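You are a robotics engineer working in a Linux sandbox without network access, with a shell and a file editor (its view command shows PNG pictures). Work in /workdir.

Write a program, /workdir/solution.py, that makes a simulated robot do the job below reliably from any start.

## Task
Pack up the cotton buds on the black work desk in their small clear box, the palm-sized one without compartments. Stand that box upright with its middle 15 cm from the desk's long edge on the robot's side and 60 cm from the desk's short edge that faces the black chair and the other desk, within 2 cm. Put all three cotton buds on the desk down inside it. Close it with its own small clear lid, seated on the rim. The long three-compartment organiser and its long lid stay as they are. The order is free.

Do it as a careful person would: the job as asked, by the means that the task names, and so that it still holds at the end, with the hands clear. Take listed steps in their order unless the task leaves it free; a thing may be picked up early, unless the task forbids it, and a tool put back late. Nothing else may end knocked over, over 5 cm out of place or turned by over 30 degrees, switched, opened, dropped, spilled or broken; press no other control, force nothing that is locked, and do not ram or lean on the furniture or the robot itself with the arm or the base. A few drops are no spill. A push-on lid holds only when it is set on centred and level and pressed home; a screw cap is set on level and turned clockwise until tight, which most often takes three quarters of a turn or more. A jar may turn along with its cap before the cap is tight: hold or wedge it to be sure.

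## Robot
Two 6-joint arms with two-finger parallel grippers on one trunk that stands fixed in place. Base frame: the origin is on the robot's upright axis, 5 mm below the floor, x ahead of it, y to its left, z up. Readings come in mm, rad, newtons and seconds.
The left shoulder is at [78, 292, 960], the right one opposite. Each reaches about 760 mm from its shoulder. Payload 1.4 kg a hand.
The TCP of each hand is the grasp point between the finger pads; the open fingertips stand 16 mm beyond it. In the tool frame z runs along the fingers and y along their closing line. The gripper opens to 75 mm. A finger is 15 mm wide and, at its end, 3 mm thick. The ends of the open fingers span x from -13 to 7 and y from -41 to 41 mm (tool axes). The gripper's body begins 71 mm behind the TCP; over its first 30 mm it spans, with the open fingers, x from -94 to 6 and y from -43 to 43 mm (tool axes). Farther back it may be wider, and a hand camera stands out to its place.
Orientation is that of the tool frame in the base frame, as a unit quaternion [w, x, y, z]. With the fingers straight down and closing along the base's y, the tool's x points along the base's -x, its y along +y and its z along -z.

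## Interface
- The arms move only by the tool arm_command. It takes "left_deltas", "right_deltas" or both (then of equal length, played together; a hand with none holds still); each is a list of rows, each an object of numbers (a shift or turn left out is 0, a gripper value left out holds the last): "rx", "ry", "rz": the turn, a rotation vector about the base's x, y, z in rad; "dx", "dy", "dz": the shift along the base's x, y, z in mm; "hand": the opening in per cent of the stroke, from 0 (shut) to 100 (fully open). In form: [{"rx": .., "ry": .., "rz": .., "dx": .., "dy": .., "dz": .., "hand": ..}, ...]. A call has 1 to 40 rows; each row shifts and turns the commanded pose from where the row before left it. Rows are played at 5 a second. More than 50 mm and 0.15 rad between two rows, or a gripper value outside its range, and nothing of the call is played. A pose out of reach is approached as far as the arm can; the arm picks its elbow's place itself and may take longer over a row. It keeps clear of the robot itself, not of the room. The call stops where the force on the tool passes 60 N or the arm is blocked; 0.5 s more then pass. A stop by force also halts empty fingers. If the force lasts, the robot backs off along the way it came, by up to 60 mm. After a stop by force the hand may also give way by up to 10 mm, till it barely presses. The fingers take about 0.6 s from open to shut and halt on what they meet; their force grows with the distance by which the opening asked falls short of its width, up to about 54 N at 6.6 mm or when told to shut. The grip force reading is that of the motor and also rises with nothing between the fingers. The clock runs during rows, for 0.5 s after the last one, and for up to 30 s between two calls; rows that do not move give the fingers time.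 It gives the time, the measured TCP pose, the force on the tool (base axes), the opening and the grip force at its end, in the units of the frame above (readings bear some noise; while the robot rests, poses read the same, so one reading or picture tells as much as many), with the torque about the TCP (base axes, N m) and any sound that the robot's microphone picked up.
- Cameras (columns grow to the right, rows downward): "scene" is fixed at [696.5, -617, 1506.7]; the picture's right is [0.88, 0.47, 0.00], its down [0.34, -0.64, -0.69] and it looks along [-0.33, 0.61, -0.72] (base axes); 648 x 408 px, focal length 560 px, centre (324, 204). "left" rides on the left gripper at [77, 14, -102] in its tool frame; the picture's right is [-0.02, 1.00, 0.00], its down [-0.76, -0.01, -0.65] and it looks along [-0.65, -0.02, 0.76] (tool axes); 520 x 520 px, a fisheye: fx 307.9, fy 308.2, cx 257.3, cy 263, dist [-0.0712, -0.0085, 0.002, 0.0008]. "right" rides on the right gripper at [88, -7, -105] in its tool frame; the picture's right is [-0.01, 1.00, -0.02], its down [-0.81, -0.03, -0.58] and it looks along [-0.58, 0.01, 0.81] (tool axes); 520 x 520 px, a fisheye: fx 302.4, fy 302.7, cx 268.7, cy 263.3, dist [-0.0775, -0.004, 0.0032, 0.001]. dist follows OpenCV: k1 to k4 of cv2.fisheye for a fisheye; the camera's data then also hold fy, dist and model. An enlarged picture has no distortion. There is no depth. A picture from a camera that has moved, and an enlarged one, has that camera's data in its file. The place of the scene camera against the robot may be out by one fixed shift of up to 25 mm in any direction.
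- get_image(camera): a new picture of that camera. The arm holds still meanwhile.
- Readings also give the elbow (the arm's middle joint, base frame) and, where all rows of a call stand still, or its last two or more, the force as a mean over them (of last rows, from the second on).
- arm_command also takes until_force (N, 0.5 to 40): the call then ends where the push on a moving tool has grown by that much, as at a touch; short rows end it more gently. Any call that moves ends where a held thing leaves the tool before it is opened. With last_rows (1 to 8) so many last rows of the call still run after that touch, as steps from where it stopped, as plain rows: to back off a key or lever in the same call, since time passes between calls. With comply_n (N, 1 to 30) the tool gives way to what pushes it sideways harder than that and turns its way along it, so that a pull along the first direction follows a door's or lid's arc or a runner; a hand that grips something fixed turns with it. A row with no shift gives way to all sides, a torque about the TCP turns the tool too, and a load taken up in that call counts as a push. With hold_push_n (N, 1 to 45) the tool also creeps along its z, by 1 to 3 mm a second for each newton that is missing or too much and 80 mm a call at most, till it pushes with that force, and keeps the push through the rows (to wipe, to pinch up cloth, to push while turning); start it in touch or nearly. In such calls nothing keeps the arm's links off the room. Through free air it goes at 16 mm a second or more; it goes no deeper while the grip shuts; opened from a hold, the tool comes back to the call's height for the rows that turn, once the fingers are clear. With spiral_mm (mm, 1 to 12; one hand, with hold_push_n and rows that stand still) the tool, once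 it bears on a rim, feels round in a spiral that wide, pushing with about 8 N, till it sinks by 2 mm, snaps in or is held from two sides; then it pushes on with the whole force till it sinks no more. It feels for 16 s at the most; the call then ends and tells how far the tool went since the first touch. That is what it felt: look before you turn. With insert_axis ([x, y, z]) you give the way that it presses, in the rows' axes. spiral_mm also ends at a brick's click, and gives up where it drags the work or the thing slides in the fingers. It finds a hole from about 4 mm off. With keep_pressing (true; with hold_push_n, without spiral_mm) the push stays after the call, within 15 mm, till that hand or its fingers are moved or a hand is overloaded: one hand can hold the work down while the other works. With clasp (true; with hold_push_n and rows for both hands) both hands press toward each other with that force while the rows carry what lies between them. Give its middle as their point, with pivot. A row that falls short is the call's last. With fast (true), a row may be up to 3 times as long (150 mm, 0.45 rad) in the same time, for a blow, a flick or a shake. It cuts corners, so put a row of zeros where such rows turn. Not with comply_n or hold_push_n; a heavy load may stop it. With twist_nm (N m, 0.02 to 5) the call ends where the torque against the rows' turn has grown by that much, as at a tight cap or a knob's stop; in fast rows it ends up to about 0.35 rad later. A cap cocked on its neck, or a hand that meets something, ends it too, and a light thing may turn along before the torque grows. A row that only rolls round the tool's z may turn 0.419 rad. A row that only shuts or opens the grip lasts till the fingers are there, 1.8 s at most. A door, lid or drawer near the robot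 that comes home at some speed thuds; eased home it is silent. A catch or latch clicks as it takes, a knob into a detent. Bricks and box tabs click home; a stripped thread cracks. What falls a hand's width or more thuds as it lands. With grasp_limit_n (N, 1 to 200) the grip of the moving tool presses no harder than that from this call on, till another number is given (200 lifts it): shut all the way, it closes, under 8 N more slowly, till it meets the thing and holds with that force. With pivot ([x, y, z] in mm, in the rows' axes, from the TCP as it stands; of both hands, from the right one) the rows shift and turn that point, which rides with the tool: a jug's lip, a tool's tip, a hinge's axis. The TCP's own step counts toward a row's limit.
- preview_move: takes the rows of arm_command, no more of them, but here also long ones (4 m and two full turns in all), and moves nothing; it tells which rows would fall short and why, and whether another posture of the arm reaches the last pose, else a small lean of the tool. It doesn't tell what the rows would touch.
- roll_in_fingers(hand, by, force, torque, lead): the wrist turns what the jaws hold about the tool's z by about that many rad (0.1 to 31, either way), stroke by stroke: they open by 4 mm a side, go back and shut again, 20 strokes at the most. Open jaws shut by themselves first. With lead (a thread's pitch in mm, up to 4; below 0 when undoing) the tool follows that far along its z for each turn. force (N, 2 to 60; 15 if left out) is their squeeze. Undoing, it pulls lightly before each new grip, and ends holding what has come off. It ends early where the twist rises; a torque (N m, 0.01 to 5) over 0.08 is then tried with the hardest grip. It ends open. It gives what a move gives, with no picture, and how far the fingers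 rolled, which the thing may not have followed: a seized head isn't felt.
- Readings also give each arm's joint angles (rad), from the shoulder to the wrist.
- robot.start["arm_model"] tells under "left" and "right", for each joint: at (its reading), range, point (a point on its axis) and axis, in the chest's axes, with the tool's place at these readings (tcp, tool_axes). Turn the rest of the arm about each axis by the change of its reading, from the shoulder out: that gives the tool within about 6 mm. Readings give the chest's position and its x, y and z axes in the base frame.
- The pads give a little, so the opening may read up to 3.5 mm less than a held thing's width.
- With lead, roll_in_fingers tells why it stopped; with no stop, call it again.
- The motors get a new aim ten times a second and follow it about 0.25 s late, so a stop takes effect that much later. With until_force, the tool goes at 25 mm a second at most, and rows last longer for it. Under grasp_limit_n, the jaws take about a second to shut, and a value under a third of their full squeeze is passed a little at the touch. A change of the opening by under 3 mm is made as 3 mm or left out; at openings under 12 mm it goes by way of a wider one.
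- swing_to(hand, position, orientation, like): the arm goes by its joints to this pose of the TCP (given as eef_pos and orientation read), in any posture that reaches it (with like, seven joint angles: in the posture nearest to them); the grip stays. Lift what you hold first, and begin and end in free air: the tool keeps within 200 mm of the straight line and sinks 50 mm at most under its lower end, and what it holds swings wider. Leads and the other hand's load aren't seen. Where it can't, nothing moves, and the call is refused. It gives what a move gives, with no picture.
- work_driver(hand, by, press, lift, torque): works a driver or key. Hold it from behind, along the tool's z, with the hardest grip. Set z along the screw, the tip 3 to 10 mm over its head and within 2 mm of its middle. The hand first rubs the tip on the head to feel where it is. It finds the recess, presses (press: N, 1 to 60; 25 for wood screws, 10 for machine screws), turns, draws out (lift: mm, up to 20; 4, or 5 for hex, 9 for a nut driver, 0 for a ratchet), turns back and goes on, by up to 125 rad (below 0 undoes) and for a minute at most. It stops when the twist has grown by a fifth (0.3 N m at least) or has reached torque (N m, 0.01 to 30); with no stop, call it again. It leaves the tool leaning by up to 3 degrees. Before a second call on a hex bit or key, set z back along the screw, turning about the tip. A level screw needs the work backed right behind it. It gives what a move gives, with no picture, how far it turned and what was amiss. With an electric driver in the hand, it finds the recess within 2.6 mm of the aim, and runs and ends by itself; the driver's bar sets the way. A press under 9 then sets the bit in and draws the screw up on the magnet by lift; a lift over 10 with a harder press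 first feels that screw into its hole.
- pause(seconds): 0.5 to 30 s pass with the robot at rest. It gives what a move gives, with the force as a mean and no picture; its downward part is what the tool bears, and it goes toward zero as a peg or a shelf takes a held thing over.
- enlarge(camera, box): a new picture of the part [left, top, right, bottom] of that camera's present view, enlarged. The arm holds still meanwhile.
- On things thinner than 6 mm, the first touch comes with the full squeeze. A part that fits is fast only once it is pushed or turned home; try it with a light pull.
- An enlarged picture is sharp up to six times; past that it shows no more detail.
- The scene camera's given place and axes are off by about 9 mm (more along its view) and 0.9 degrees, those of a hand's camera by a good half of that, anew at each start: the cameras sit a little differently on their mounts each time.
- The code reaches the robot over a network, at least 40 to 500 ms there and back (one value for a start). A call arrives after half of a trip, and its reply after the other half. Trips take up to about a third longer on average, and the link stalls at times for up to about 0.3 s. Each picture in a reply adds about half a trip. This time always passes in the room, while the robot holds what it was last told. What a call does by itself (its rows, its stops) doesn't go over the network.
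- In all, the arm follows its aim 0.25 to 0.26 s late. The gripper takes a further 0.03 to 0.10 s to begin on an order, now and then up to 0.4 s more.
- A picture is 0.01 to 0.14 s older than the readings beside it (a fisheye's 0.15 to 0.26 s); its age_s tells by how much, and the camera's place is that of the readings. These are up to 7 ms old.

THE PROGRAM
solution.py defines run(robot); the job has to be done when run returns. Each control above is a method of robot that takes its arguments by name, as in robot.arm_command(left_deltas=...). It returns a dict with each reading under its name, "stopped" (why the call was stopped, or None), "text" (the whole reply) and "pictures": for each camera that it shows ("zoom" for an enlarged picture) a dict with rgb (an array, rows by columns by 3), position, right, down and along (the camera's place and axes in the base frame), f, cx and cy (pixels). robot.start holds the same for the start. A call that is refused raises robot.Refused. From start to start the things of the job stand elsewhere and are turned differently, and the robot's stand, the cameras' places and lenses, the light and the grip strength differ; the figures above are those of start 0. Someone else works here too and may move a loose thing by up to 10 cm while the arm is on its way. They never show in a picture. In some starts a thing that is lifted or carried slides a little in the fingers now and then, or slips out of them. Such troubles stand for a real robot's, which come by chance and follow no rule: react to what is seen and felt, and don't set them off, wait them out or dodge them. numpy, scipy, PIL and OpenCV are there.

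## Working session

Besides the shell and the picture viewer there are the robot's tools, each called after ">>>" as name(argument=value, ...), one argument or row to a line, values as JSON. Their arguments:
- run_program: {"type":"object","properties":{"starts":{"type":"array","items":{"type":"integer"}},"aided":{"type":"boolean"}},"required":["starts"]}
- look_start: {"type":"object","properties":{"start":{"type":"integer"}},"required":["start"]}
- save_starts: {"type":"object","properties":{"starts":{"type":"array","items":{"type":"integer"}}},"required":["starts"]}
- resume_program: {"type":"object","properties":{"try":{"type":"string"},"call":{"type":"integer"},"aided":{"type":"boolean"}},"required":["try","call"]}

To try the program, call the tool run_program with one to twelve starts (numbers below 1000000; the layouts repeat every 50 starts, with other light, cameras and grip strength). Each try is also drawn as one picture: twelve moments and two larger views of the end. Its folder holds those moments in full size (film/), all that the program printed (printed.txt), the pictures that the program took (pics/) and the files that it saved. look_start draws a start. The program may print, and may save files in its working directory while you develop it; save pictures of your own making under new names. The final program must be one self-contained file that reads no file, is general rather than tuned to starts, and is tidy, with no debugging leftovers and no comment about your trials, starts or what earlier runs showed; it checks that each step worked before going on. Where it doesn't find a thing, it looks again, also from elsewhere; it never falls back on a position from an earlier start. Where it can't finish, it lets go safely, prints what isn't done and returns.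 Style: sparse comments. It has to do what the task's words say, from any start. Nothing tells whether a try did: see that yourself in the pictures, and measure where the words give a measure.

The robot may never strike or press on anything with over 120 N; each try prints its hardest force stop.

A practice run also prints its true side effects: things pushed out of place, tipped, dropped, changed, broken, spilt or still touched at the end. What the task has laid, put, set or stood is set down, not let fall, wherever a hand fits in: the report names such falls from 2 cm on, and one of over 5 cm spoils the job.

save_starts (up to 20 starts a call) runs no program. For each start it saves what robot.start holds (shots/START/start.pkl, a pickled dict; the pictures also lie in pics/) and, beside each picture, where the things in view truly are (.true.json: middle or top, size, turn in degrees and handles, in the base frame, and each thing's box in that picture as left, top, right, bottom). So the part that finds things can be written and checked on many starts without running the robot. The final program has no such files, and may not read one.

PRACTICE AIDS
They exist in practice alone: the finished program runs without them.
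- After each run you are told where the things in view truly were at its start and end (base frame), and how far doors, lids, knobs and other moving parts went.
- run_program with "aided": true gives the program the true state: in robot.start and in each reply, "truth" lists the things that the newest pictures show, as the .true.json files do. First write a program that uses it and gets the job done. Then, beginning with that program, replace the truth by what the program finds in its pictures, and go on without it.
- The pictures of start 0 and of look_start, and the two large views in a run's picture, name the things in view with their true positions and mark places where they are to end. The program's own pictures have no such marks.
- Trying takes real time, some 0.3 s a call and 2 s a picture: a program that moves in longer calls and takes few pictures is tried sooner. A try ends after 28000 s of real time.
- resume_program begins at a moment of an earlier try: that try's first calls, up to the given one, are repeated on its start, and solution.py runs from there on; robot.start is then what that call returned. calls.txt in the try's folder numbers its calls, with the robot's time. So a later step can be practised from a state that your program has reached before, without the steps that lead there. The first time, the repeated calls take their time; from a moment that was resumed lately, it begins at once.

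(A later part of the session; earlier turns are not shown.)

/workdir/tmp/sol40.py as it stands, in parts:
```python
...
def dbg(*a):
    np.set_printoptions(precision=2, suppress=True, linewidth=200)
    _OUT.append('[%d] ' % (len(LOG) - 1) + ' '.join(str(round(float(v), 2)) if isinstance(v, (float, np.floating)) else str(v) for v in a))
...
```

>>> run_program(
  starts=[637,841,842,844,800,826,827,825,833,843,836,822],
  aided=true,
)

```text
start 637: the program ran to its end; ended at 637 s after 235 calls; force stops 0; side effects: none; picture: runs/133_start637/film.png
truly, at the start (base frame, mm): cotton bud box middle [451.0, -53.0, 763.0], turned -7.0 degrees; work desk top [678.0, 66.0, 753.0], turned -93.0 degrees; cotton bud middle [468.0, 234.0, 755.0], turned -46.0 degrees; cotton bud middle [443.0, -160.0, 755.0], turned 86.0 degrees; cotton bud middle [539.0, 335.0, 755.0], turned 11.0 degrees; cotton bud box lid middle [629.0, -64.0, 758.0], turned -18.0 degrees
truly, at the end (base frame, mm): cotton bud box middle [470.0, 57.0, 763.0], turned -5.0 degrees; work desk top [678.0, 66.0, 753.0], turned -93.0 degrees; cotton bud middle [465.0, 45.0, 759.0], turned -6.0 degrees; cotton bud middle [471.0, 68.0, 759.0], turned -4.0 degrees; cotton bud middle [467.0, 55.0, 759.0], turned -4.0 degrees; cotton bud box lid middle [470.0, 57.0, 773.0], turned -5.0 degrees; sixty second key middle [660.0, 522.0, 843.0], slid to -0.0 (shut 0.0, open 2.0)
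truly, parts that move: sixty second key slides from 0 (shut) to 2 (open) mm: -0 at the start, -0 to -0 on the way, -0 at the end; thirty second key slides from 0 (shut) to 2 (open) mm: -0 at the start, -0 to -0 on the way, -0 at the end
VERDICT goal [  2. -10.] buds 3 lid [ 0.  0. 10.] 0 setbacks 0 sets 1 presses 1

start 841: the program ran to its end; ended at 966 s after 400 calls; force stops 0; side effects: none; picture: runs/133_start841/film.png
truly, at the start (base frame, mm): cotton bud box middle [416.0, -212.0, 762.0], turned 6.0 degrees; work desk top [738.0, 45.0, 752.0], turned -89.0 degrees; cotton bud middle [579.0, 167.0, 754.0], turned 84.0 degrees; cotton bud middle [503.0, -110.0, 754.0], turned -63.0 degrees; cotton bud middle [741.0, 125.0, 754.0], turned -118.0 degrees; cotton bud box lid middle [632.0, 1.0, 756.0], turned -121.0 degrees
truly, at the end (base frame, mm): cotton bud box middle [534.0, 21.0, 762.0], turned 73.0 degrees; work desk top [738.0, 45.0, 752.0], turned -89.0 degrees; cotton bud middle [543.0, 22.0, 758.0], turned -105.0 degrees; cotton bud middle [519.0, 30.0, 758.0], turned 73.0 degrees; cotton bud middle [530.0, 27.0, 758.0], turned 73.0 degrees; cotton bud box lid middle [534.0, 21.0, 771.0], turned -106.0 degrees; sixty second key middle [687.0, 499.0, 842.0], slid to -0.0 (shut 0.0, open 2.0)
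truly, parts that move: sixty second key slides from 0 (shut) to 2 (open) mm: -0 at the start, -0 to -0 on the way, -0 at the end; thirty second key slides from 0 (shut) to 2 (open) mm: -0 at the start, -0 to -0 on the way, -0 at the end
VERDICT goal [  6. -10.] buds 3 lid [0. 0. 9.] 0 setbacks 5 sets 1 presses 3

start 842: the program ran to its end; ended at 840 s after 274 calls; force stops 0; side effects: none; picture: runs/133_start842/film.png
truly, at the start (base frame, mm): cotton bud box middle [425.0, -257.0, 763.0], turned -3.0 degrees; work desk top [736.0, 31.0, 753.0], turned -91.0 degrees; cotton bud middle [553.0, 216.0, 755.0], turned -42.0 degrees; cotton bud middle [412.0, -52.0, 755.0], turned 125.0 degrees; cotton bud middle [646.0, 118.0, 755.0], turned -170.0 degrees; cotton bud box lid middle [654.0, -6.0, 758.0], turned 2.0 degrees
truly, at the end (base frame, mm): cotton bud box middle [530.0, 25.0, 763.0], turned -8.0 degrees; work desk top [736.0, 31.0, 753.0], turned -91.0 degrees; cotton bud middle [524.0, 1.0, 759.0], turned -8.0 degrees; cotton bud middle [526.0, 27.0, 759.0], turned 174.0 degrees; cotton bud middle [524.0, 15.0, 759.0], turned 174.0 degrees; cotton bud box lid middle [530.0, 25.0, 773.0], turned -8.0 degrees; sixty second key middle [706.0, 486.0, 843.0], slid to -0.0 (shut 0.0, open 2.0)
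truly, parts that move: sixty second key slides from 0 (shut) to 2 (open) mm: -0 at the start, -0 to -0 on the way, -0 at the end; thirty second key slides from 0 (shut) to 2 (open) mm: -0 at the start, -0 to -0 on the way, -0 at the end
VERDICT goal [4. 0.] buds 3 lid [ 0.  0. 10.] 0 setbacks 0 sets 1 presses 1

start 844: the program ran to its end; ended at 619 s after 260 calls; force stops 0; side effects: none; picture: runs/133_start844/film.png
truly, at the start (base frame, mm): cotton bud box middle [457.0, -119.0, 757.0], turned -2.0 degrees; work desk top [736.0, 67.0, 747.0], turned -87.0 degrees; cotton bud middle [432.0, 278.0, 749.0], turned 159.0 degrees; cotton bud middle [424.0, 70.0, 749.0], turned -32.0 degrees; cotton bud middle [494.0, 167.0, 749.0], turned 105.0 degrees; cotton bud box lid middle [649.0, -106.0, 751.0], turned -58.0 degrees
truly, at the end (base frame, mm): cotton bud box middle [532.0, 51.0, 757.0], turned -4.0 degrees; work desk top [736.0, 67.0, 747.0], turned -87.0 degrees; cotton bud middle [528.0, 50.0, 753.0], turned 179.0 degrees; cotton bud middle [527.0, 29.0, 753.0], turned -1.0 degrees; cotton bud middle [527.0, 41.0, 753.0], turned 177.0 degrees; cotton bud box lid middle [533.0, 52.0, 766.0], turned -4.0 degrees; practice tile middle [607.0, 401.0, 752.0], turned -5.0 degrees
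truly, parts that move: sixty second key slides from 0 (shut) to 2 (open) mm: -0 at the start, -0 to -0 on the way, -0 at the end; thirty second key slides from 0 (shut) to 2 (open) mm: -0 at the start, -0 to -0 on the way, -0 at the end
VERDICT goal [5. 5.] buds 3 lid [1. 1. 9.] 0 setbacks 0 sets 1 presses 1

start 800: the program ran to its end; ended at 677 s after 265 calls; force stops 0; side effects: none; picture: runs/133_start800/film.png
truly, at the start (base frame, mm): cotton bud box middle [475.0, -127.0, 765.0], turned 4.0 degrees; work desk top [731.0, 139.0, 755.0], turned -87.0 degrees; cotton bud middle [407.0, 264.0, 757.0], turned -177.0 degrees; cotton bud middle [415.0, -27.0, 757.0], turned -77.0 degrees; cotton bud middle [514.0, 349.0, 757.0], turned 104.0 degrees; cotton bud box lid middle [588.0, -124.0, 760.0], turned -56.0 degrees; practice tile middle [598.0, 454.0, 760.0], turned 40.0 degrees
truly, at the end (base frame, mm): cotton bud box middle [528.0, 124.0, 765.0], turned -4.0 degrees; work desk top [731.0, 139.0, 755.0], turned -87.0 degrees; cotton bud middle [523.0, 105.0, 761.0], turned 175.0 degrees; cotton bud middle [525.0, 143.0, 761.0], turned 178.0 degrees; cotton bud middle [525.0, 118.0, 761.0], turned 177.0 degrees; cotton bud box lid middle [528.0, 124.0, 775.0], turned -4.0 degrees; practice tile middle [598.0, 454.0, 760.0], turned 40.0 degrees; sixty second key middle [669.0, 591.0, 845.0], slid to -0.0 (shut 0.0, open 2.0)
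truly, parts that move: sixty second key slides from 0 (shut) to 2 (open) mm: -0 at the start, -0 to -0 on the way, -0 at the end; thirty second key slides from 0 (shut) to 2 (open) mm: -0 at the start, -0 to -0 on the way, -0 at the end
VERDICT goal [6. 6.] buds 3 lid [ 0.  0. 10.] 0 setbacks 0 sets 1 presses 1

start 826: the program ran to its end; ended at 827 s after 319 calls; force stops 0; side effects: none; picture: runs/133_start826/film.png
truly, at the start (base frame, mm): cotton bud box middle [455.0, -115.0, 756.0], turned 7.0 degrees; work desk top [733.0, 137.0, 746.0], turned -87.0 degrees; cotton bud middle [412.0, 125.0, 748.0], turned -49.0 degrees; cotton bud middle [424.0, 27.0, 748.0], turned 70.0 degrees; cotton bud middle [651.0, 297.0, 748.0], turned -64.0 degrees; cotton bud box lid middle [626.0, 28.0, 750.0], turned -115.0 degrees
truly, at the end (base frame, mm): cotton bud box middle [524.0, 120.0, 756.0], turned 68.0 degrees; work desk top [733.0, 137.0, 746.0], turned -87.0 degrees; cotton bud middle [547.0, 114.0, 752.0], turned 70.0 degrees; cotton bud middle [525.0, 124.0, 752.0], turned 69.0 degrees; cotton bud middle [535.0, 120.0, 752.0], turned 71.0 degrees; cotton bud box lid middle [524.0, 120.0, 765.0], turned 68.0 degrees; sixty second key middle [671.0, 589.0, 836.0], slid to -0.0 (shut 0.0, open 2.0)
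truly, parts that move: sixty second key slides from 0 (shut) to 2 (open) mm: -0 at the start, -0 to -0 on the way, -0 at the end; thirty second key slides from 0 (shut) to 2 (open) mm: -0 at the start, -0 to -0 on the way, -0 at the end
VERDICT goal [0. 4.] buds 3 lid [0. 0. 9.] 0 setbacks 1 sets 1 presses 1

start 827: the program ran to its end; ended at 689 s after 265 calls; force stops 0; side effects: none; picture: runs/133_start827/film.png
truly, at the start (base frame, mm): cotton bud box middle [520.0, -187.0, 769.0], turned 11.0 degrees; work desk top [729.0, 129.0, 760.0], turned -84.0 degrees; cotton bud middle [464.0, 349.0, 762.0], turned 126.0 degrees; cotton bud middle [386.0, 57.0, 762.0], turned 88.0 degrees; cotton bud middle [676.0, 253.0, 762.0], turned 48.0 degrees; cotton bud box lid middle [582.0, -16.0, 764.0], turned -17.0 degrees
truly, at the end (base frame, mm): cotton bud box middle [528.0, 97.0, 769.0], turned 3.0 degrees; work desk top [729.0, 129.0, 760.0], turned -84.0 degrees; cotton bud middle [529.0, 78.0, 766.0], turned -177.0 degrees; cotton bud middle [524.0, 103.0, 766.0], turned 3.0 degrees; cotton bud middle [524.0, 92.0, 766.0], turned 3.0 degrees; cotton bud box lid middle [528.0, 97.0, 779.0], turned 3.0 degrees; sixty second key middle [641.0, 577.0, 849.0], slid to -0.0 (shut 0.0, open 2.0); thirty second key middle [632.0, 660.0, 849.0], slid to -0.0 (shut 0.0, open 2.0); practice tile middle [663.0, 465.0, 764.0], turned -9.0 degrees
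truly, parts that move: sixty second key slides from 0 (shut) to 2 (open) mm: -0 at the start, -0 to -0 on the way, -0 at the end; thirty second key slides from 0 (shut) to 2 (open) mm: -0 at the start, -0 to -0 on the way, -0 at the end
VERDICT goal [ 7. -0.] buds 3 lid [ 0.  0. 10.] 0 setbacks 0 sets 1 presses 1

start 825: the program ran to its end; ended at 744 s after 271 calls; force stops 1, the hardest at 60 N; side effects: none; picture: runs/133_start825/film.png
truly, at the start (base frame, mm): cotton bud box middle [502.0, -128.0, 756.0], turned 1.0 degrees; work desk top [727.0, 146.0, 746.0], turned -87.0 degrees; cotton bud middle [378.0, 333.0, 748.0], turned -91.0 degrees; cotton bud middle [430.0, 154.0, 748.0], turned 67.0 degrees; cotton bud middle [645.0, 189.0, 748.0], turned 137.0 degrees; cotton bud box lid middle [704.0, 41.0, 750.0], turned 129.0 degrees
truly, at the end (base frame, mm): cotton bud box middle [512.0, 124.0, 756.0], turned 6.0 degrees; work desk top [727.0, 146.0, 746.0], turned -87.0 degrees; cotton bud middle [508.0, 138.0, 752.0], turned -176.0 degrees; cotton bud middle [510.0, 115.0, 752.0], turned 5.0 degrees; cotton bud middle [510.0, 126.0, 752.0], turned -175.0 degrees; cotton bud box lid middle [512.0, 124.0, 765.0], turned -174.0 degrees; practice tile middle [631.0, 431.0, 751.0], turned -52.0 degrees; sixty second key middle [662.0, 598.0, 836.0], slid to -0.0 (shut 0.0, open 2.0)
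truly, parts that move: sixty second key slides from 0 (shut) to 2 (open) mm: -0 at the start, -0 to -0 on the way, -0 at the end
VERDICT goal [-6. -1.] buds 3 lid [0. 0. 9.] 1 setbacks 0 sets 1 presses 1

start 833: the program ran to its end; ended at 625 s after 264 calls; force stops 0; side effects: none; picture: runs/133_start833/film.png
truly, at the start (base frame, mm): cotton bud box middle [411.0, -164.0, 769.0], turned -9.0 degrees; work desk top [652.0, 44.0, 759.0], turned -95.0 degrees; cotton bud middle [353.0, 225.0, 761.0], turned -31.0 degrees; cotton bud middle [313.0, -27.0, 761.0], turned 25.0 degrees; cotton bud middle [514.0, 251.0, 761.0], turned 142.0 degrees; cotton bud box lid middle [568.0, -176.0, 764.0], turned 148.0 degrees; nail sticker sheet middle [628.0, -320.0, 760.0], its own corners [[602.0, -364.0, 759.0], [663.0, -357.0, 759.0], [655.0, -276.0, 759.0], [593.0, -282.0, 759.0]], 100% lying open
truly, at the end (base frame, mm): cotton bud box middle [444.0, 56.0, 769.0], turned -8.0 degrees; work desk top [652.0, 44.0, 759.0], turned -95.0 degrees; cotton bud middle [437.0, 39.0, 765.0], turned -14.0 degrees; cotton bud middle [441.0, 62.0, 765.0], turned -8.0 degrees; cotton bud middle [439.0, 53.0, 765.0], turned 174.0 degrees; cotton bud box lid middle [444.0, 56.0, 779.0], turned 172.0 degrees; sixty second key middle [653.0, 500.0, 849.0], slid to -0.0 (shut 0.0, open 2.0); thirty second key middle [661.0, 584.0, 849.0], slid to -0.0 (shut 0.0, open 2.0); nail sticker sheet middle [628.0, -320.0, 760.0], its own corners [[602.0, -364.0, 759.0], [663.0, -357.0, 759.0], [655.0, -276.0, 759.0], [593.0, -282.0, 759.0]], 100% lying open; practice tile middle [641.0, 335.0, 764.0], turned 30.0 degrees; beige cloth middle [657.0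, -467.0, 765.0], its own corners [[750.0, -393.0, 767.0], [742.0, -407.0, 770.0], [739.0, -431.0, 774.0], [747.0, -392.0, 764.0]], 26% lying open
truly, parts that move: sixty second key slides from 0 (shut) to 2 (open) mm: -0 at the start, -0 to -0 on the way, -0 at the end; thirty second key slides from 0 (shut) to 2 (open) mm: -0 at the start, -0 to -0 on the way, -0 at the end
VERDICT goal [2. 4.] buds 3 lid [ 0.  0. 10.] 0 setbacks 2 sets 1 presses 1

start 843: the program ran to its end; ended at 760 s after 316 calls; force stops 0; side effects: none; picture: runs/133_start843/film.png
truly, at the start (base frame, mm): cotton bud box middle [366.0, -83.0, 769.0], turned 4.0 degrees; work desk top [644.0, 117.0, 759.0], turned -85.0 degrees; cotton bud middle [346.0, 139.0, 761.0], turned 6.0 degrees; cotton bud middle [469.0, -18.0, 761.0], turned 153.0 degrees; cotton bud middle [484.0, 318.0, 761.0], turned -109.0 degrees; cotton bud box lid middle [577.0, 101.0, 764.0], turned 21.0 degrees; practice tile middle [544.0, 453.0, 764.0], turned 9.0 degrees
truly, at the end (base frame, mm): cotton bud box middle [437.0, 88.0, 769.0], turned 52.0 degrees; work desk top [644.0, 117.0, 759.0], turned -85.0 degrees; cotton bud middle [429.0, 99.0, 765.0], turned 52.0 degrees; cotton bud middle [437.0, 94.0, 765.0], turned -129.0 degrees; cotton bud middle [449.0, 84.0, 765.0], turned -128.0 degrees; cotton bud box lid middle [437.0, 88.0, 779.0], turned 52.0 degrees; sixty second key middle [568.0, 567.0, 849.0], slid to -0.0 (shut 0.0, open 2.0); practice tile middle [544.0, 453.0, 764.0], turned 9.0 degrees; thirty second key middle [561.0, 650.0, 849.0], slid to -0.0 (shut 0.0, open 2.0); nail lamp middle [598.0, 611.0, 804.0], turned -85.0 degrees
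truly, parts that move: sixty second key slides from 0 (shut) to 2 (open) mm: -0 at the start, -0 to -0 on the way, -0 at the end; thirty second key slides from 0 (shut) to 2 (open) mm: -0 at the start, -0 to -0 on the way, -0 at the end
VERDICT goal [ 1. -1.] buds 3 lid [ 0.  0. 10.] 0 setbacks 1 sets 1 presses 3

start 836: the program ran to its end; ended at 519 s after 214 calls; force stops 0; side effects: none; picture: runs/133_start836/film.png
truly, at the start (base frame, mm): cotton bud box middle [368.0, -95.0, 766.0], turned -8.0 degrees; work desk top [662.0, 47.0, 756.0], turned -94.0 degrees; cotton bud middle [485.0, 156.0, 758.0], turned -126.0 degrees; cotton bud middle [333.0, 41.0, 758.0], turned 9.0 degrees; cotton bud middle [545.0, 305.0, 758.0], turned -27.0 degrees; cotton bud box lid middle [470.0, -206.0, 761.0], turned -101.0 degrees; practice tile middle [646.0, 360.0, 761.0], turned -28.0 degrees
truly, at the end (base frame, mm): cotton bud box middle [451.0, 54.0, 766.0], turned -8.0 degrees; work desk top [662.0, 47.0, 756.0], turned -94.0 degrees; cotton bud middle [451.0, 48.0, 762.0], turned 173.0 degrees; cotton bud middle [449.0, 64.0, 762.0], turned -9.0 degrees; cotton bud middle [448.0, 58.0, 762.0], turned -8.0 degrees; cotton bud box lid middle [452.0, 54.0, 776.0], turned 172.0 degrees; sixty second key middle [657.0, 503.0, 846.0], slid to -0.0 (shut 0.0, open 2.0); thirty second key middle [664.0, 587.0, 846.0], slid to -0.0 (shut 0.0, open 2.0); practice tile middle [646.0, 360.0, 761.0], turned -28.0 degrees
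truly, parts that move: sixty second key slides from 0 (shut) to 2 (open) mm: -0 at the start, -0 to -0 on the way, -0 at the end; thirty second key slides from 0 (shut) to 2 (open) mm: -0 at the start, -0 to -0 on the way, -0 at the end
VERDICT goal [-1.  2.] buds 3 lid [ 1.  0. 10.] 0 setbacks 0 sets 1 presses 1

start 822: the program ran to its end; ended at 621 s after 245 calls; force stops 0; side effects: none; picture: runs/133_start822/film.png
truly, at the start (base frame, mm): cotton bud box middle [439.0, -20.0, 762.0], turned -4.0 degrees; work desk top [720.0, 57.0, 752.0], turned -90.0 degrees; cotton bud middle [573.0, 230.0, 754.0], turned 45.0 degrees; cotton bud middle [509.0, -61.0, 754.0], turned 90.0 degrees; cotton bud middle [465.0, 264.0, 754.0], turned 101.0 degrees; cotton bud box lid middle [596.0, -145.0, 757.0], turned 66.0 degrees
truly, at the end (base frame, mm): cotton bud box middle [512.0, 49.0, 762.0], turned -4.0 degrees; work desk top [720.0, 57.0, 752.0], turned -90.0 degrees; cotton bud middle [510.0, 45.0, 758.0], turned -3.0 degrees; cotton bud middle [510.0, 34.0, 758.0], turned -6.0 degrees; cotton bud middle [514.0, 56.0, 758.0], turned 176.0 degrees; cotton bud box lid middle [513.0, 50.0, 772.0], turned -4.0 degrees; sixty second key middle [682.0, 512.0, 842.0], slid to -0.0 (shut 0.0, open 2.0); practice tile middle [643.0, 389.0, 757.0], turned 17.0 degrees
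truly, parts that move: sixty second key slides from 0 (shut) to 2 (open) mm: -0 at the start, -0 to -0 on the way, -0 at the end; thirty second key slides from 0 (shut) to 2 (open) mm: -0 at the start, -0 to -0 on the way, -0 at the end
VERDICT goal [2. 2.] buds 3 lid [ 1.  1. 10.] 0 setbacks 0 sets 1 presses 1
```

```bash
cd /workdir; for d in runs/133_*; do echo -n "$(basename $d | cut -c10-) "; grep -E "REL (FREE|NUDGE|PRESSED)|pushed|SETBACK|STOP|\] TIP " $d/dbg.txt | sed 's/  */ /g; s/\.0\b//g' | awk '/pushed/{printf "(h%.0f r%s)", $5, $6; next} /STOP/{printf " STOP%s", $1; next} /SETBACK/{printf " S"; next} /\] TIP /{printf " TIP"; next} {t=$3; sub(/.* lid /,""); sub(/ \[[^[]*\] belief.*/,""); gsub(/\./,""); sub(/tilt /,"t"); printf " %s%s", substr(t,1,1), $0}'; echo; done; grep -B3 -A3 "STOP.*limit" runs/133_start825/dbg.txt | cut -c1-130
```

```text
637  F[-3 -6 14] 0 t6(h9 r0) N[-4 1 12] 0 t3(h5 r15) N[ 0 0 12] 0 t2 P[ 0 0 10] 0 t0
800  F[-4 -4 14] 0 t6(h4 r0) N[-5 1 12] 0 t3(h8 r15) N[ 0 0 11] 0 t2 P[ 0 1 10] 0 t0
822  F[-4 -5 14] 0 t6(h6 r0) N[-4 1 12] 0 t3(h9 r15) N[ 1 0 11] 0 t2 P[ 0 0 10] 0 t0
825  STOP[106] F[-4 4 14] 0 t6(h6 r0) N[-4 -1 11] 0 t3(h7 r15) N[ 1 0 12] 0 t2 P[0 0 9] 0 t1
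826  F[-3 4 14] 0 t6(h5 r0) N[-6 -9 14] -4 t6(h4 r0) N[-10 1 11] 0 t4(h8 r15) N[ 0 0 11] 0 t2 S TIP F[ 0 0 10] 0 t1 P[-1 0 9] 0 t0
827  F[-3 -6 15] 0 t6(h3 r0) N[-5 0 12] 0 t3(h14 r15) N[ 0 1 11] 0 t1 P[ 0 0 10] 0 t0
833  S S F[-2 -2 15] 0 t6(h10 r0) N[-2 0 12] 0 t3(h9 r0) N[ 0 0 13] 0 t2 P[ 0 0 10] 0 t0
836  F[ 8 -85 21] 0 t2(h8 r0) N[-4 1 12] 0 t3(h9 r15) N[ 0 1 11] 0 t2 P[ 0 1 11] 0 t2
841  S S S S F[-4 4 14] 1 t6(h9 r0) N[-7 0 11] -1 t3(h9 r15) N[-6 0 11] 0 t3 P[-7 0 11] 0 t3(h10 r15) N[-6 -1 11] -1 t3 P[-7 0 11] -1 t3 S TIP F[ 0 0 12] 1 t3 P[0 0 9] 1 t0
842  F[-4 -4 15] -1 t6(h9 r0) N[-6 1 12] 0 t3(h9 r15) N[ 0 0 12] 0 t2 P[ 0 0 10] 0 t0
843  F[-4 5 15] 0 t6(h11 r0) N[-4 -1 13] -1 t3(h9 r15) N[-4 0 13] -1 t3 P[-4 0 12] -1 t3(h12 r0) N[-3 0 12] 0 t3 P[-4 0 12] 0 t3 S TIP F[ 0 0 11] 0 t1 P[ 0 0 10] 0 t0
844  F[-4 -4 14] 0 t6(h8 r0) N[-6 1 12] 0 t3(h11 r15) N[ 1 0 11] 0 t3 P[0 0 9] 0 t0
[103] bud left [ 1.09 -1.81]
[104] go [-0.13  0.01  0.57] 0.27
[105]    down [ 0.11  0.61 -0.7 ] [-3.   1.2  6.5]
[106] STOP stopped in row 2 (left hand): the force on the tool passed its limit at 60 N (the readings are from after the stop); th
[107]    lift 22 [ 1.51 -0.24 28.7 ] [-0.01  0.99 -0.09]
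[107]    width 0.7
[107] TRUE bud [464.0, 13.0, 752.0] -177.0 0 [750.0, 754.0]
```

```bash
cd /workdir; cat > tmp/outw.py <<'EOF'
import glob,re,sys,numpy as np
for pat in sys.argv[1:]:
    ok=bad=0; B=[]
    for f in sorted(glob.glob('runs/%s*/dbg.txt'%pat)):
        S=[(m[1],np.array(m[2].split(),float)) for m in re.finditer(r'REL (FREE|NUDGE|PRESSED) .* lid \[([^\]]*)\]',open(f).read())]
        for (a,p),(b,q) in zip(S,S[1:]):
            if a=='PRESSED': break
            if a==b=='NUDGE' and p[0]<-2.5 and abs(p[1])<2.5:
                if q[0]>-1.5: ok+=1
                else: bad+=1; B.append((f[5:-8],p.tolist()))
                break
    print(pat,ok,bad,B)
EOF
python3 tmp/outw.py '07[0-5]' '12[2458]' 133
```

```text
07[0-5] 27 1 [('072_start327', [-4.0, 0.0, 13.0])]
12[2458] 26 5 [('122_start608', [-4.0, -2.0, 14.0]), ('122_start636', [-5.0, 1.0, 12.0]), ('124_start586', [-3.0, 0.0, 13.0]), ('125_start625', [-6.0, 0.0, 14.0]), ('125_start691', [-3.0, 0.0, 14.0])]
133 9 2 [('133_start841', [-7.0, 0.0, 11.0]), ('133_start843', [-4.0, -1.0, 13.0])]
```

```bash
cd /workdir; python3 dev/final.py && python3 -m py_compile solution.py && awk 'length>120' solution.py; wc -l solution.py; grep -nE "dbg|truth|open\(|pickle|#dev|show\(" solution.py; cp solution.py dev/tidy134.py; diff dev/tidy126.py solution.py; grep -n "#" solution.py
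```

```text
1601 solution.py
1167c1167
<         grid = [corner @ flat(x, y, 0, 0) for x in range(70, 215, 20) for y in range(200, 900, 20)]
---
>         grid = [corner @ flat(x, y, 0, 0) for x in range(90, 215, 20) for y in range(200, 900, 20)]
1460c1460
<         The push is brisk, so that the light box stays behind for that long."""
---
>         The push is brisk, so that the light box stays behind for that long. From beyond the desk, it starts higher."""
1462a1463
>         rise = 15 * UP * (apply(inv(self.place('corner')), P)[0] < 12)
1469c1470
<                 self.move(arm, start, 0, within=2.5)
---
>                 self.move(arm, shifted(start, rise), 0, within=2.5)
1472c1473
<                 arm.play([shifted(arm.aim, -way * side) for way in (55, 110, 110)], fast=True)
---
>                 arm.play([shifted(arm.aim, -way * side - rise) for way in (55, 110, 110)], fast=True)
696:        # What the error model leaves over holds only near the posture in which it was seen.
837:TRIM = 3.  # The long edge's wood-coloured trim looks like the floor.
964:        # On shiny ground the flat lid may show only from the fixed camera's side.
```

>>> run_program(
  starts=[1002,1003,1004,1005,1006,1007,1008,1009,1010,1011,1012,1014],
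)

```text
start 1002: the program ran to its end; ended at 792 s after 307 calls; force stops 0; side effects: none; picture: runs/134_start1002/film.png
truly, at the start (base frame, mm): cotton bud box middle [471.0, -126.0, 762.0], turned -2.0 degrees; work desk top [710.0, -6.0, 752.0], turned -92.0 degrees; cotton bud middle [387.0, 225.0, 754.0], turned -58.0 degrees; cotton bud middle [397.0, 28.0, 754.0], turned 155.0 degrees; cotton bud middle [637.0, 214.0, 754.0], turned -149.0 degrees; cotton bud box lid middle [674.0, -108.0, 757.0], turned -126.0 degrees
truly, at the end (base frame, mm): cotton bud box middle [501.0, 2.0, 762.0], turned 4.0 degrees; work desk top [710.0, -6.0, 752.0], turned -92.0 degrees; cotton bud middle [498.0, -10.0, 758.0], turned 2.0 degrees; cotton bud middle [497.0, 7.0, 758.0], turned 179.0 degrees; cotton bud middle [497.0, -2.0, 758.0], turned 177.0 degrees; cotton bud box lid middle [502.0, 2.0, 772.0], turned -176.0 degrees; sixty second key middle [688.0, 450.0, 842.0], slid to -0.0 (shut 0.0, open 2.0); thirty second key middle [692.0, 534.0, 842.0], slid to -0.0 (shut 0.0, open 2.0)
truly, parts that move: sixty second key slides from 0 (shut) to 2 (open) mm: -0 at the start, -0 to -0 on the way, -0 at the end; thirty second key slides from 0 (shut) to 2 (open) mm: -0 at the start, -0 to -0 on the way, -0 at the end

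start 1003: the program ran to its end; ended at 802 s after 299 calls; force stops 0; side effects: none; picture: runs/134_start1003/film.png
truly, at the start (base frame, mm): cotton bud box middle [480.0, -187.0, 764.0], turned 9.0 degrees; work desk top [681.0, 106.0, 754.0], turned -84.0 degrees; cotton bud middle [376.0, 126.0, 756.0], turned 128.0 degrees; cotton bud middle [468.0, -70.0, 756.0], turned 62.0 degrees; cotton bud middle [546.0, 321.0, 756.0], turned -77.0 degrees; cotton bud box lid middle [659.0, -92.0, 758.0], turned 73.0 degrees; practice tile middle [574.0, 434.0, 759.0], turned 4.0 degrees
truly, at the end (base frame, mm): cotton bud box middle [466.0, 77.0, 764.0], turned 8.0 degrees; work desk top [681.0, 106.0, 754.0], turned -84.0 degrees; cotton bud middle [464.0, 60.0, 760.0], turned -170.0 degrees; cotton bud middle [461.0, 84.0, 760.0], turned 4.0 degrees; cotton bud middle [462.0, 77.0, 760.0], turned 8.0 degrees; cotton bud box lid middle [466.0, 77.0, 773.0], turned 8.0 degrees; sixty second key middle [597.0, 555.0, 844.0], slid to -0.0 (shut 0.0, open 2.0); practice tile middle [574.0, 434.0, 759.0], turned 4.0 degrees; nail lamp middle [626.0, 600.0, 798.0], turned -84.0 degrees
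truly, parts that move: sixty second key slides from 0 (shut) to 2 (open) mm: -0 at the start, -0 to -0 on the way, -0 at the end; thirty second key slides from 0 (shut) to 2 (open) mm: -0 at the start, -0 to -0 on the way, -0 at the end

start 1004: the program ran to its end; ended at 822 s after 323 calls; force stops 0; side effects: none; picture: runs/134_start1004/film.png
truly, at the start (base frame, mm): cotton bud box middle [416.0, -318.0, 758.0], turned -1.0 degrees; work desk top [682.0, 13.0, 748.0], turned -94.0 degrees; cotton bud middle [376.0, 94.0, 750.0], turned 142.0 degrees; cotton bud middle [397.0, -155.0, 750.0], turned -81.0 degrees; cotton bud middle [591.0, 96.0, 750.0], turned 161.0 degrees; cotton bud box lid middle [589.0, -108.0, 752.0], turned 150.0 degrees
truly, at the end (base frame, mm): cotton bud box middle [477.0, 20.0, 758.0], turned -56.0 degrees; work desk top [682.0, 13.0, 748.0], turned -94.0 degrees; cotton bud middle [465.0, 6.0, 754.0], turned 124.0 degrees; cotton bud middle [487.0, 21.0, 754.0], turned 123.0 degrees; cotton bud middle [480.0, 17.0, 754.0], turned 124.0 degrees; cotton bud box lid middle [477.0, 19.0, 767.0], turned 124.0 degrees; sixty second key middle [671.0, 469.0, 838.0], slid to -0.0 (shut 0.0, open 2.0)
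truly, parts that move: sixty second key slides from 0 (shut) to 2 (open) mm: -0 at the start, -0 to -0 on the way, -0 at the end; thirty second key slides from 0 (shut) to 2 (open) mm: -0 at the start, -0 to -0 on the way, -0 at the end

start 1005: the program ran to its end; ended at 671 s after 263 calls; force stops 0; side effects: none; picture: runs/134_start1005/film.png
truly, at the start (base frame, mm): cotton bud box middle [387.0, -257.0, 765.0], turned -1.0 degrees; work desk top [664.0, 75.0, 755.0], turned -85.0 degrees; cotton bud middle [527.0, 183.0, 757.0], turned -90.0 degrees; cotton bud middle [400.0, -117.0, 757.0], turned -134.0 degrees; cotton bud middle [407.0, 248.0, 757.0], turned -117.0 degrees; cotton bud box lid middle [603.0, -135.0, 760.0], turned 61.0 degrees; nail sticker sheet middle [704.0, -288.0, 756.0], its own corners [[685.0, -336.0, 755.0], [745.0, -319.0, 755.0], [723.0, -240.0, 755.0], [663.0, -257.0, 755.0]], 100% lying open
truly, at the end (base frame, mm): cotton bud box middle [454.0, 48.0, 765.0], turned 2.0 degrees; work desk top [664.0, 75.0, 755.0], turned -85.0 degrees; cotton bud middle [453.0, 41.0, 761.0], turned 1.0 degrees; cotton bud middle [451.0, 52.0, 761.0], turned -180.0 degrees; cotton bud middle [452.0, 32.0, 761.0], turned -179.0 degrees; cotton bud box lid middle [454.0, 49.0, 775.0], turned 2.0 degrees; sixty second key middle [586.0, 524.0, 845.0], slid to -0.0 (shut 0.0, open 2.0); thirty second key middle [579.0, 608.0, 845.0], slid to -0.0 (shut 0.0, open 2.0); nail lamp middle [616.0, 569.0, 800.0], turned -85.0 degrees; practice tile middle [615.0, 407.0, 760.0], turned -12.0 degrees
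truly, parts that move: sixty second key slides from 0 (shut) to 2 (open) mm: -0 at the start, -0 to -0 on the way, -0 at the end; thirty second key slides from 0 (shut) to 2 (open) mm: -0 at the start, -0 to -0 on the way, -0 at the end

start 1006: the program ran to its end; ended at 794 s after 279 calls; force stops 0; side effects: none; picture: runs/134_start1006/film.png
truly, at the start (base frame, mm): cotton bud box middle [380.0, -306.0, 752.0], turned -7.0 degrees; work desk top [655.0, -34.0, 742.0], turned -96.0 degrees; cotton bud middle [448.0, 74.0, 744.0], turned 108.0 degrees; cotton bud middle [338.0, -112.0, 744.0], turned -31.0 degrees; cotton bud middle [540.0, 10.0, 744.0], turned -68.0 degrees; cotton bud box lid middle [478.0, -186.0, 747.0], turned -66.0 degrees; nail sticker sheet middle [625.0, -398.0, 743.0], its own corners [[598.0, -441.0, 742.0], [660.0, -436.0, 742.0], [653.0, -354.0, 742.0], [591.0, -359.0, 742.0]], 100% lying open
truly, at the end (base frame, mm): cotton bud box middle [446.0, -29.0, 752.0], turned -52.0 degrees; work desk top [655.0, -34.0, 742.0], turned -96.0 degrees; cotton bud middle [437.0, -41.0, 748.0], turned 128.0 degrees; cotton bud middle [460.0, -24.0, 748.0], turned -52.0 degrees; cotton bud middle [452.0, -30.0, 748.0], turned -51.0 degrees; cotton bud box lid middle [446.0, -28.0, 762.0], turned -52.0 degrees; sixty second key middle [663.0, 422.0, 832.0], slid to -0.0 (shut 0.0, open 2.0); nail sticker sheet middle [625.0, -398.0, 743.0], its own corners [[598.0, -441.0, 742.0], [660.0, -436.0, 742.0], [653.0, -354.0, 742.0], [591.0, -359.0, 742.0]], 100% lying open; thirty second key middle [672.0, 506.0, 832.0], slid to -0.0 (shut 0.0, open 2.0); beige cloth middle [652.0, -545.0, 748.0], its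 own corners [[746.0, -473.0, 750.0], [738.0, -486.0, 753.0], [734.0, -511.0, 757.0], [743.0, -472.0, 747.0]], 26% lying open
truly, parts that move: sixty second key slides from 0 (shut) to 2 (open) mm: -0 at the start, -0 to -0 on the way, -0 at the end; thirty second key slides from 0 (shut) to 2 (open) mm: -0 at the start, -0 to -0 on the way, -0 at the end

start 1007: the program ran to its end; ended at 537 s after 228 calls; force stops 0; side effects: none; picture: runs/134_start1007/film.png
truly, at the start (base frame, mm): cotton bud box middle [370.0, -222.0, 759.0], turned -8.0 degrees; work desk top [670.0, -20.0, 749.0], turned -93.0 degrees; cotton bud middle [486.0, 151.0, 751.0], turned 148.0 degrees; cotton bud middle [394.0, -155.0, 751.0], turned 0.0 degrees; cotton bud middle [455.0, 208.0, 751.0], turned -4.0 degrees; cotton bud box lid middle [519.0, -185.0, 753.0], turned -82.0 degrees
truly, at the end (base frame, mm): cotton bud box middle [463.0, -23.0, 759.0], turned -7.0 degrees; work desk top [670.0, -20.0, 749.0], turned -93.0 degrees; cotton bud middle [459.0, -27.0, 755.0], turned 174.0 degrees; cotton bud middle [462.0, -2.0, 755.0], turned -6.0 degrees; cotton bud middle [458.0, -46.0, 755.0], turned -7.0 degrees; cotton bud box lid middle [463.0, -22.0, 769.0], turned 173.0 degrees; sixty second key middle [653.0, 436.0, 839.0], slid to -0.0 (shut 0.0, open 2.0); thirty second key middle [657.0, 520.0, 839.0], slid to -0.0 (shut 0.0, open 2.0); practice tile middle [616.0, 272.0, 754.0], turned -16.0 degrees
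truly, parts that move: sixty second key slides from 0 (shut) to 2 (open) mm: -0 at the start, -0 to -0 on the way, -0 at the end; thirty second key slides from 0 (shut) to 2 (open) mm: -0 at the start, -0 to -0 on the way, -0 at the end

start 1008: the program ran to its end; ended at 801 s after 303 calls; force stops 0; side effects: none; picture: runs/134_start1008/film.png
truly, at the start (base frame, mm): cotton bud box middle [441.0, -249.0, 758.0], turned 0.0 degrees; work desk top [706.0, 50.0, 748.0], turned -89.0 degrees; cotton bud middle [407.0, 234.0, 750.0], turned -3.0 degrees; cotton bud middle [435.0, -169.0, 750.0], turned -131.0 degrees; cotton bud middle [684.0, 153.0, 750.0], turned -81.0 degrees; cotton bud box lid middle [670.0, -28.0, 753.0], turned -104.0 degrees
truly, at the end (base frame, mm): cotton bud box middle [497.0, 37.0, 758.0], turned 1.0 degrees; work desk top [706.0, 50.0, 748.0], turned -89.0 degrees; cotton bud middle [493.0, 30.0, 754.0], turned 0.0 degrees; cotton bud middle [492.0, 57.0, 754.0], turned -179.0 degrees; cotton bud middle [493.0, 39.0, 754.0], turned -3.0 degrees; cotton bud box lid middle [497.0, 37.0, 768.0], turned -179.0 degrees; sixty second key middle [662.0, 504.0, 838.0], slid to -0.0 (shut 0.0, open 2.0); thirty second key middle [661.0, 588.0, 838.0], slid to -0.0 (shut 0.0, open 2.0)
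truly, parts that move: sixty second key slides from 0 (shut) to 2 (open) mm: -0 at the start, -0 to -0 on the way, -0 at the end; thirty second key slides from 0 (shut) to 2 (open) mm: -0 at the start, -0 to -0 on the way, -0 at the end

start 1009: the program ran to its end; ended at 824 s after 315 calls; force stops 0; side effects: none; picture: runs/134_start1009/film.png
truly, at the start (base frame, mm): cotton bud box middle [376.0, -143.0, 758.0], turned -1.0 degrees; work desk top [652.0, 134.0, 748.0], turned -86.0 degrees; cotton bud middle [318.0, 172.0, 750.0], turned -79.0 degrees; cotton bud middle [338.0, 47.0, 750.0], turned 167.0 degrees; cotton bud middle [386.0, 287.0, 750.0], turned -75.0 degrees; cotton bud box lid middle [616.0, -107.0, 752.0], turned 23.0 degrees
truly, at the end (base frame, mm): cotton bud box middle [445.0, 111.0, 758.0], turned -7.0 degrees; work desk top [652.0, 134.0, 748.0], turned -86.0 degrees; cotton bud middle [439.0, 99.0, 754.0], turned -15.0 degrees; cotton bud middle [442.0, 120.0, 754.0], turned 177.0 degrees; cotton bud middle [441.0, 113.0, 754.0], turned -3.0 degrees; cotton bud box lid middle [445.0, 112.0, 767.0], turned -7.0 degrees; sixty second key middle [582.0, 585.0, 838.0], slid to -0.0 (shut 0.0, open 2.0); practice tile middle [610.0, 432.0, 753.0], turned 49.0 degrees; nail lamp middle [613.0, 629.0, 793.0], turned -86.0 degrees
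truly, parts that move: sixty second key slides from 0 (shut) to 2 (open) mm: -0 at the start, -0 to -0 on the way, -0 at the end; thirty second key slides from 0 (shut) to 2 (open) mm: -0 at the start, -0 to -0 on the way, -0 at the end

start 1010: the program ran to its end; ended at 637 s after 233 calls; force stops 0; side effects: none; picture: runs/134_start1010/film.png
truly, at the start (base frame, mm): cotton bud box middle [434.0, -250.0, 751.0], turned -4.0 degrees; work desk top [733.0, -52.0, 741.0], turned -95.0 degrees; cotton bud middle [589.0, 37.0, 743.0], turned -33.0 degrees; cotton bud middle [493.0, -169.0, 743.0], turned -92.0 degrees; cotton bud middle [636.0, 151.0, 743.0], turned 149.0 degrees; cotton bud box lid middle [602.0, -188.0, 745.0], turned -165.0 degrees
truly, at the end (base frame, mm): cotton bud box middle [526.0, -46.0, 751.0], turned -10.0 degrees; work desk top [733.0, -52.0, 741.0], turned -95.0 degrees; cotton bud middle [519.0, -64.0, 747.0], turned -8.0 degrees; cotton bud middle [523.0, -40.0, 747.0], turned 169.0 degrees; cotton bud middle [521.0, -51.0, 747.0], turned 171.0 degrees; cotton bud box lid middle [527.0, -45.0, 760.0], turned 170.0 degrees
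truly, parts that move: sixty second key slides from 0 (shut) to 2 (open) mm: -0 at the start, -0 to -0 on the way, -0 at the end; thirty second key slides from 0 (shut) to 2 (open) mm: -0 at the start, -0 to -0 on the way, -0 at the end

start 1011: the program ran to its end; ended at 636 s after 255 calls; force stops 0; side effects: none; picture: runs/134_start1011/film.png
truly, at the start (base frame, mm): cotton bud box middle [521.0, -109.0, 770.0], turned -4.0 degrees; work desk top [716.0, 99.0, 760.0], turned -88.0 degrees; cotton bud middle [403.0, 184.0, 762.0], turned 33.0 degrees; cotton bud middle [418.0, 4.0, 762.0], turned -152.0 degrees; cotton bud middle [473.0, 293.0, 762.0], turned 95.0 degrees; cotton bud box lid middle [632.0, 102.0, 764.0], turned 156.0 degrees; practice tile middle [624.0, 423.0, 765.0], turned 42.0 degrees
truly, at the end (base frame, mm): cotton bud box middle [507.0, 83.0, 770.0], turned 4.0 degrees; work desk top [716.0, 99.0, 760.0], turned -88.0 degrees; cotton bud middle [503.0, 79.0, 766.0], turned 1.0 degrees; cotton bud middle [501.0, 104.0, 766.0], turned -176.0 degrees; cotton bud middle [503.0, 87.0, 766.0], turned -176.0 degrees; cotton bud box lid middle [507.0, 83.0, 779.0], turned -176.0 degrees; practice tile middle [624.0, 423.0, 765.0], turned 42.0 degrees; sixty second key middle [662.0, 552.0, 850.0], slid to -0.0 (shut 0.0, open 2.0)
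truly, parts that move: sixty second key slides from 0 (shut) to 2 (open) mm: -0 at the start, -0 to -0 on the way, -0 at the end; thirty second key slides from 0 (shut) to 2 (open) mm: -0 at the start, -0 to -0 on the way, -0 at the end

start 1012: the program ran to its end; ended at 634 s after 237 calls; force stops 1, the hardest at 60 N; side effects: none; picture: runs/134_start1012/film.png
truly, at the start (base frame, mm): cotton bud box middle [336.0, -239.0, 760.0], turned 3.0 degrees; work desk top [650.0, 59.0, 750.0], turned -89.0 degrees; cotton bud middle [342.0, 238.0, 752.0], turned -171.0 degrees; cotton bud middle [339.0, 61.0, 752.0], turned 43.0 degrees; cotton bud middle [421.0, 217.0, 752.0], turned 132.0 degrees; cotton bud box lid middle [538.0, -183.0, 754.0], turned -39.0 degrees; practice tile middle [556.0, 407.0, 755.0], turned -26.0 degrees
truly, at the end (base frame, mm): cotton bud box middle [440.0, 45.0, 760.0], turned -6.0 degrees; work desk top [650.0, 59.0, 750.0], turned -89.0 degrees; cotton bud middle [434.0, 25.0, 756.0], turned 174.0 degrees; cotton bud middle [438.0, 52.0, 756.0], turned -4.0 degrees; cotton bud middle [437.0, 42.0, 756.0], turned 175.0 degrees; cotton bud box lid middle [441.0, 46.0, 769.0], turned -6.0 degrees; sixty second key middle [600.0, 513.0, 840.0], slid to -0.0 (shut 0.0, open 2.0); practice tile middle [556.0, 407.0, 755.0], turned -26.0 degrees; thirty second key middle [598.0, 597.0, 840.0], slid to -0.0 (shut 0.0, open 2.0); nail lamp middle [633.0, 555.0, 795.0], turned -89.0 degrees
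truly, parts that move: sixty second key slides from 0 (shut) to 2 (open) mm: -0 at the start, -0 to -0 on the way, -0 at the end; thirty second key slides from 0 (shut) to 2 (open) mm: -0 at the start, -0 to -0 on the way, -0 at the end

start 1014: the program ran to its end; ended at 883 s after 321 calls; force stops 0; side effects: none; picture: runs/134_start1014/film.png
truly, at the start (base frame, mm): cotton bud box middle [402.0, -243.0, 768.0], turned 0.0 degrees; work desk top [736.0, 21.0, 758.0], turned -95.0 degrees; cotton bud middle [602.0, 231.0, 760.0], turned 131.0 degrees; cotton bud middle [432.0, -44.0, 760.0], turned 15.0 degrees; cotton bud middle [568.0, 172.0, 760.0], turned -10.0 degrees; cotton bud box lid middle [676.0, -178.0, 762.0], turned -117.0 degrees
truly, at the end (base frame, mm): cotton bud box middle [534.0, 32.0, 768.0], turned -15.0 degrees; work desk top [736.0, 21.0, 758.0], turned -95.0 degrees; cotton bud middle [528.0, 26.0, 764.0], turned 167.0 degrees; cotton bud middle [530.0, 35.0, 764.0], turned -14.0 degrees; cotton bud middle [523.0, 11.0, 764.0], turned -16.0 degrees; cotton bud box lid middle [534.0, 33.0, 777.0], turned 165.0 degrees
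```

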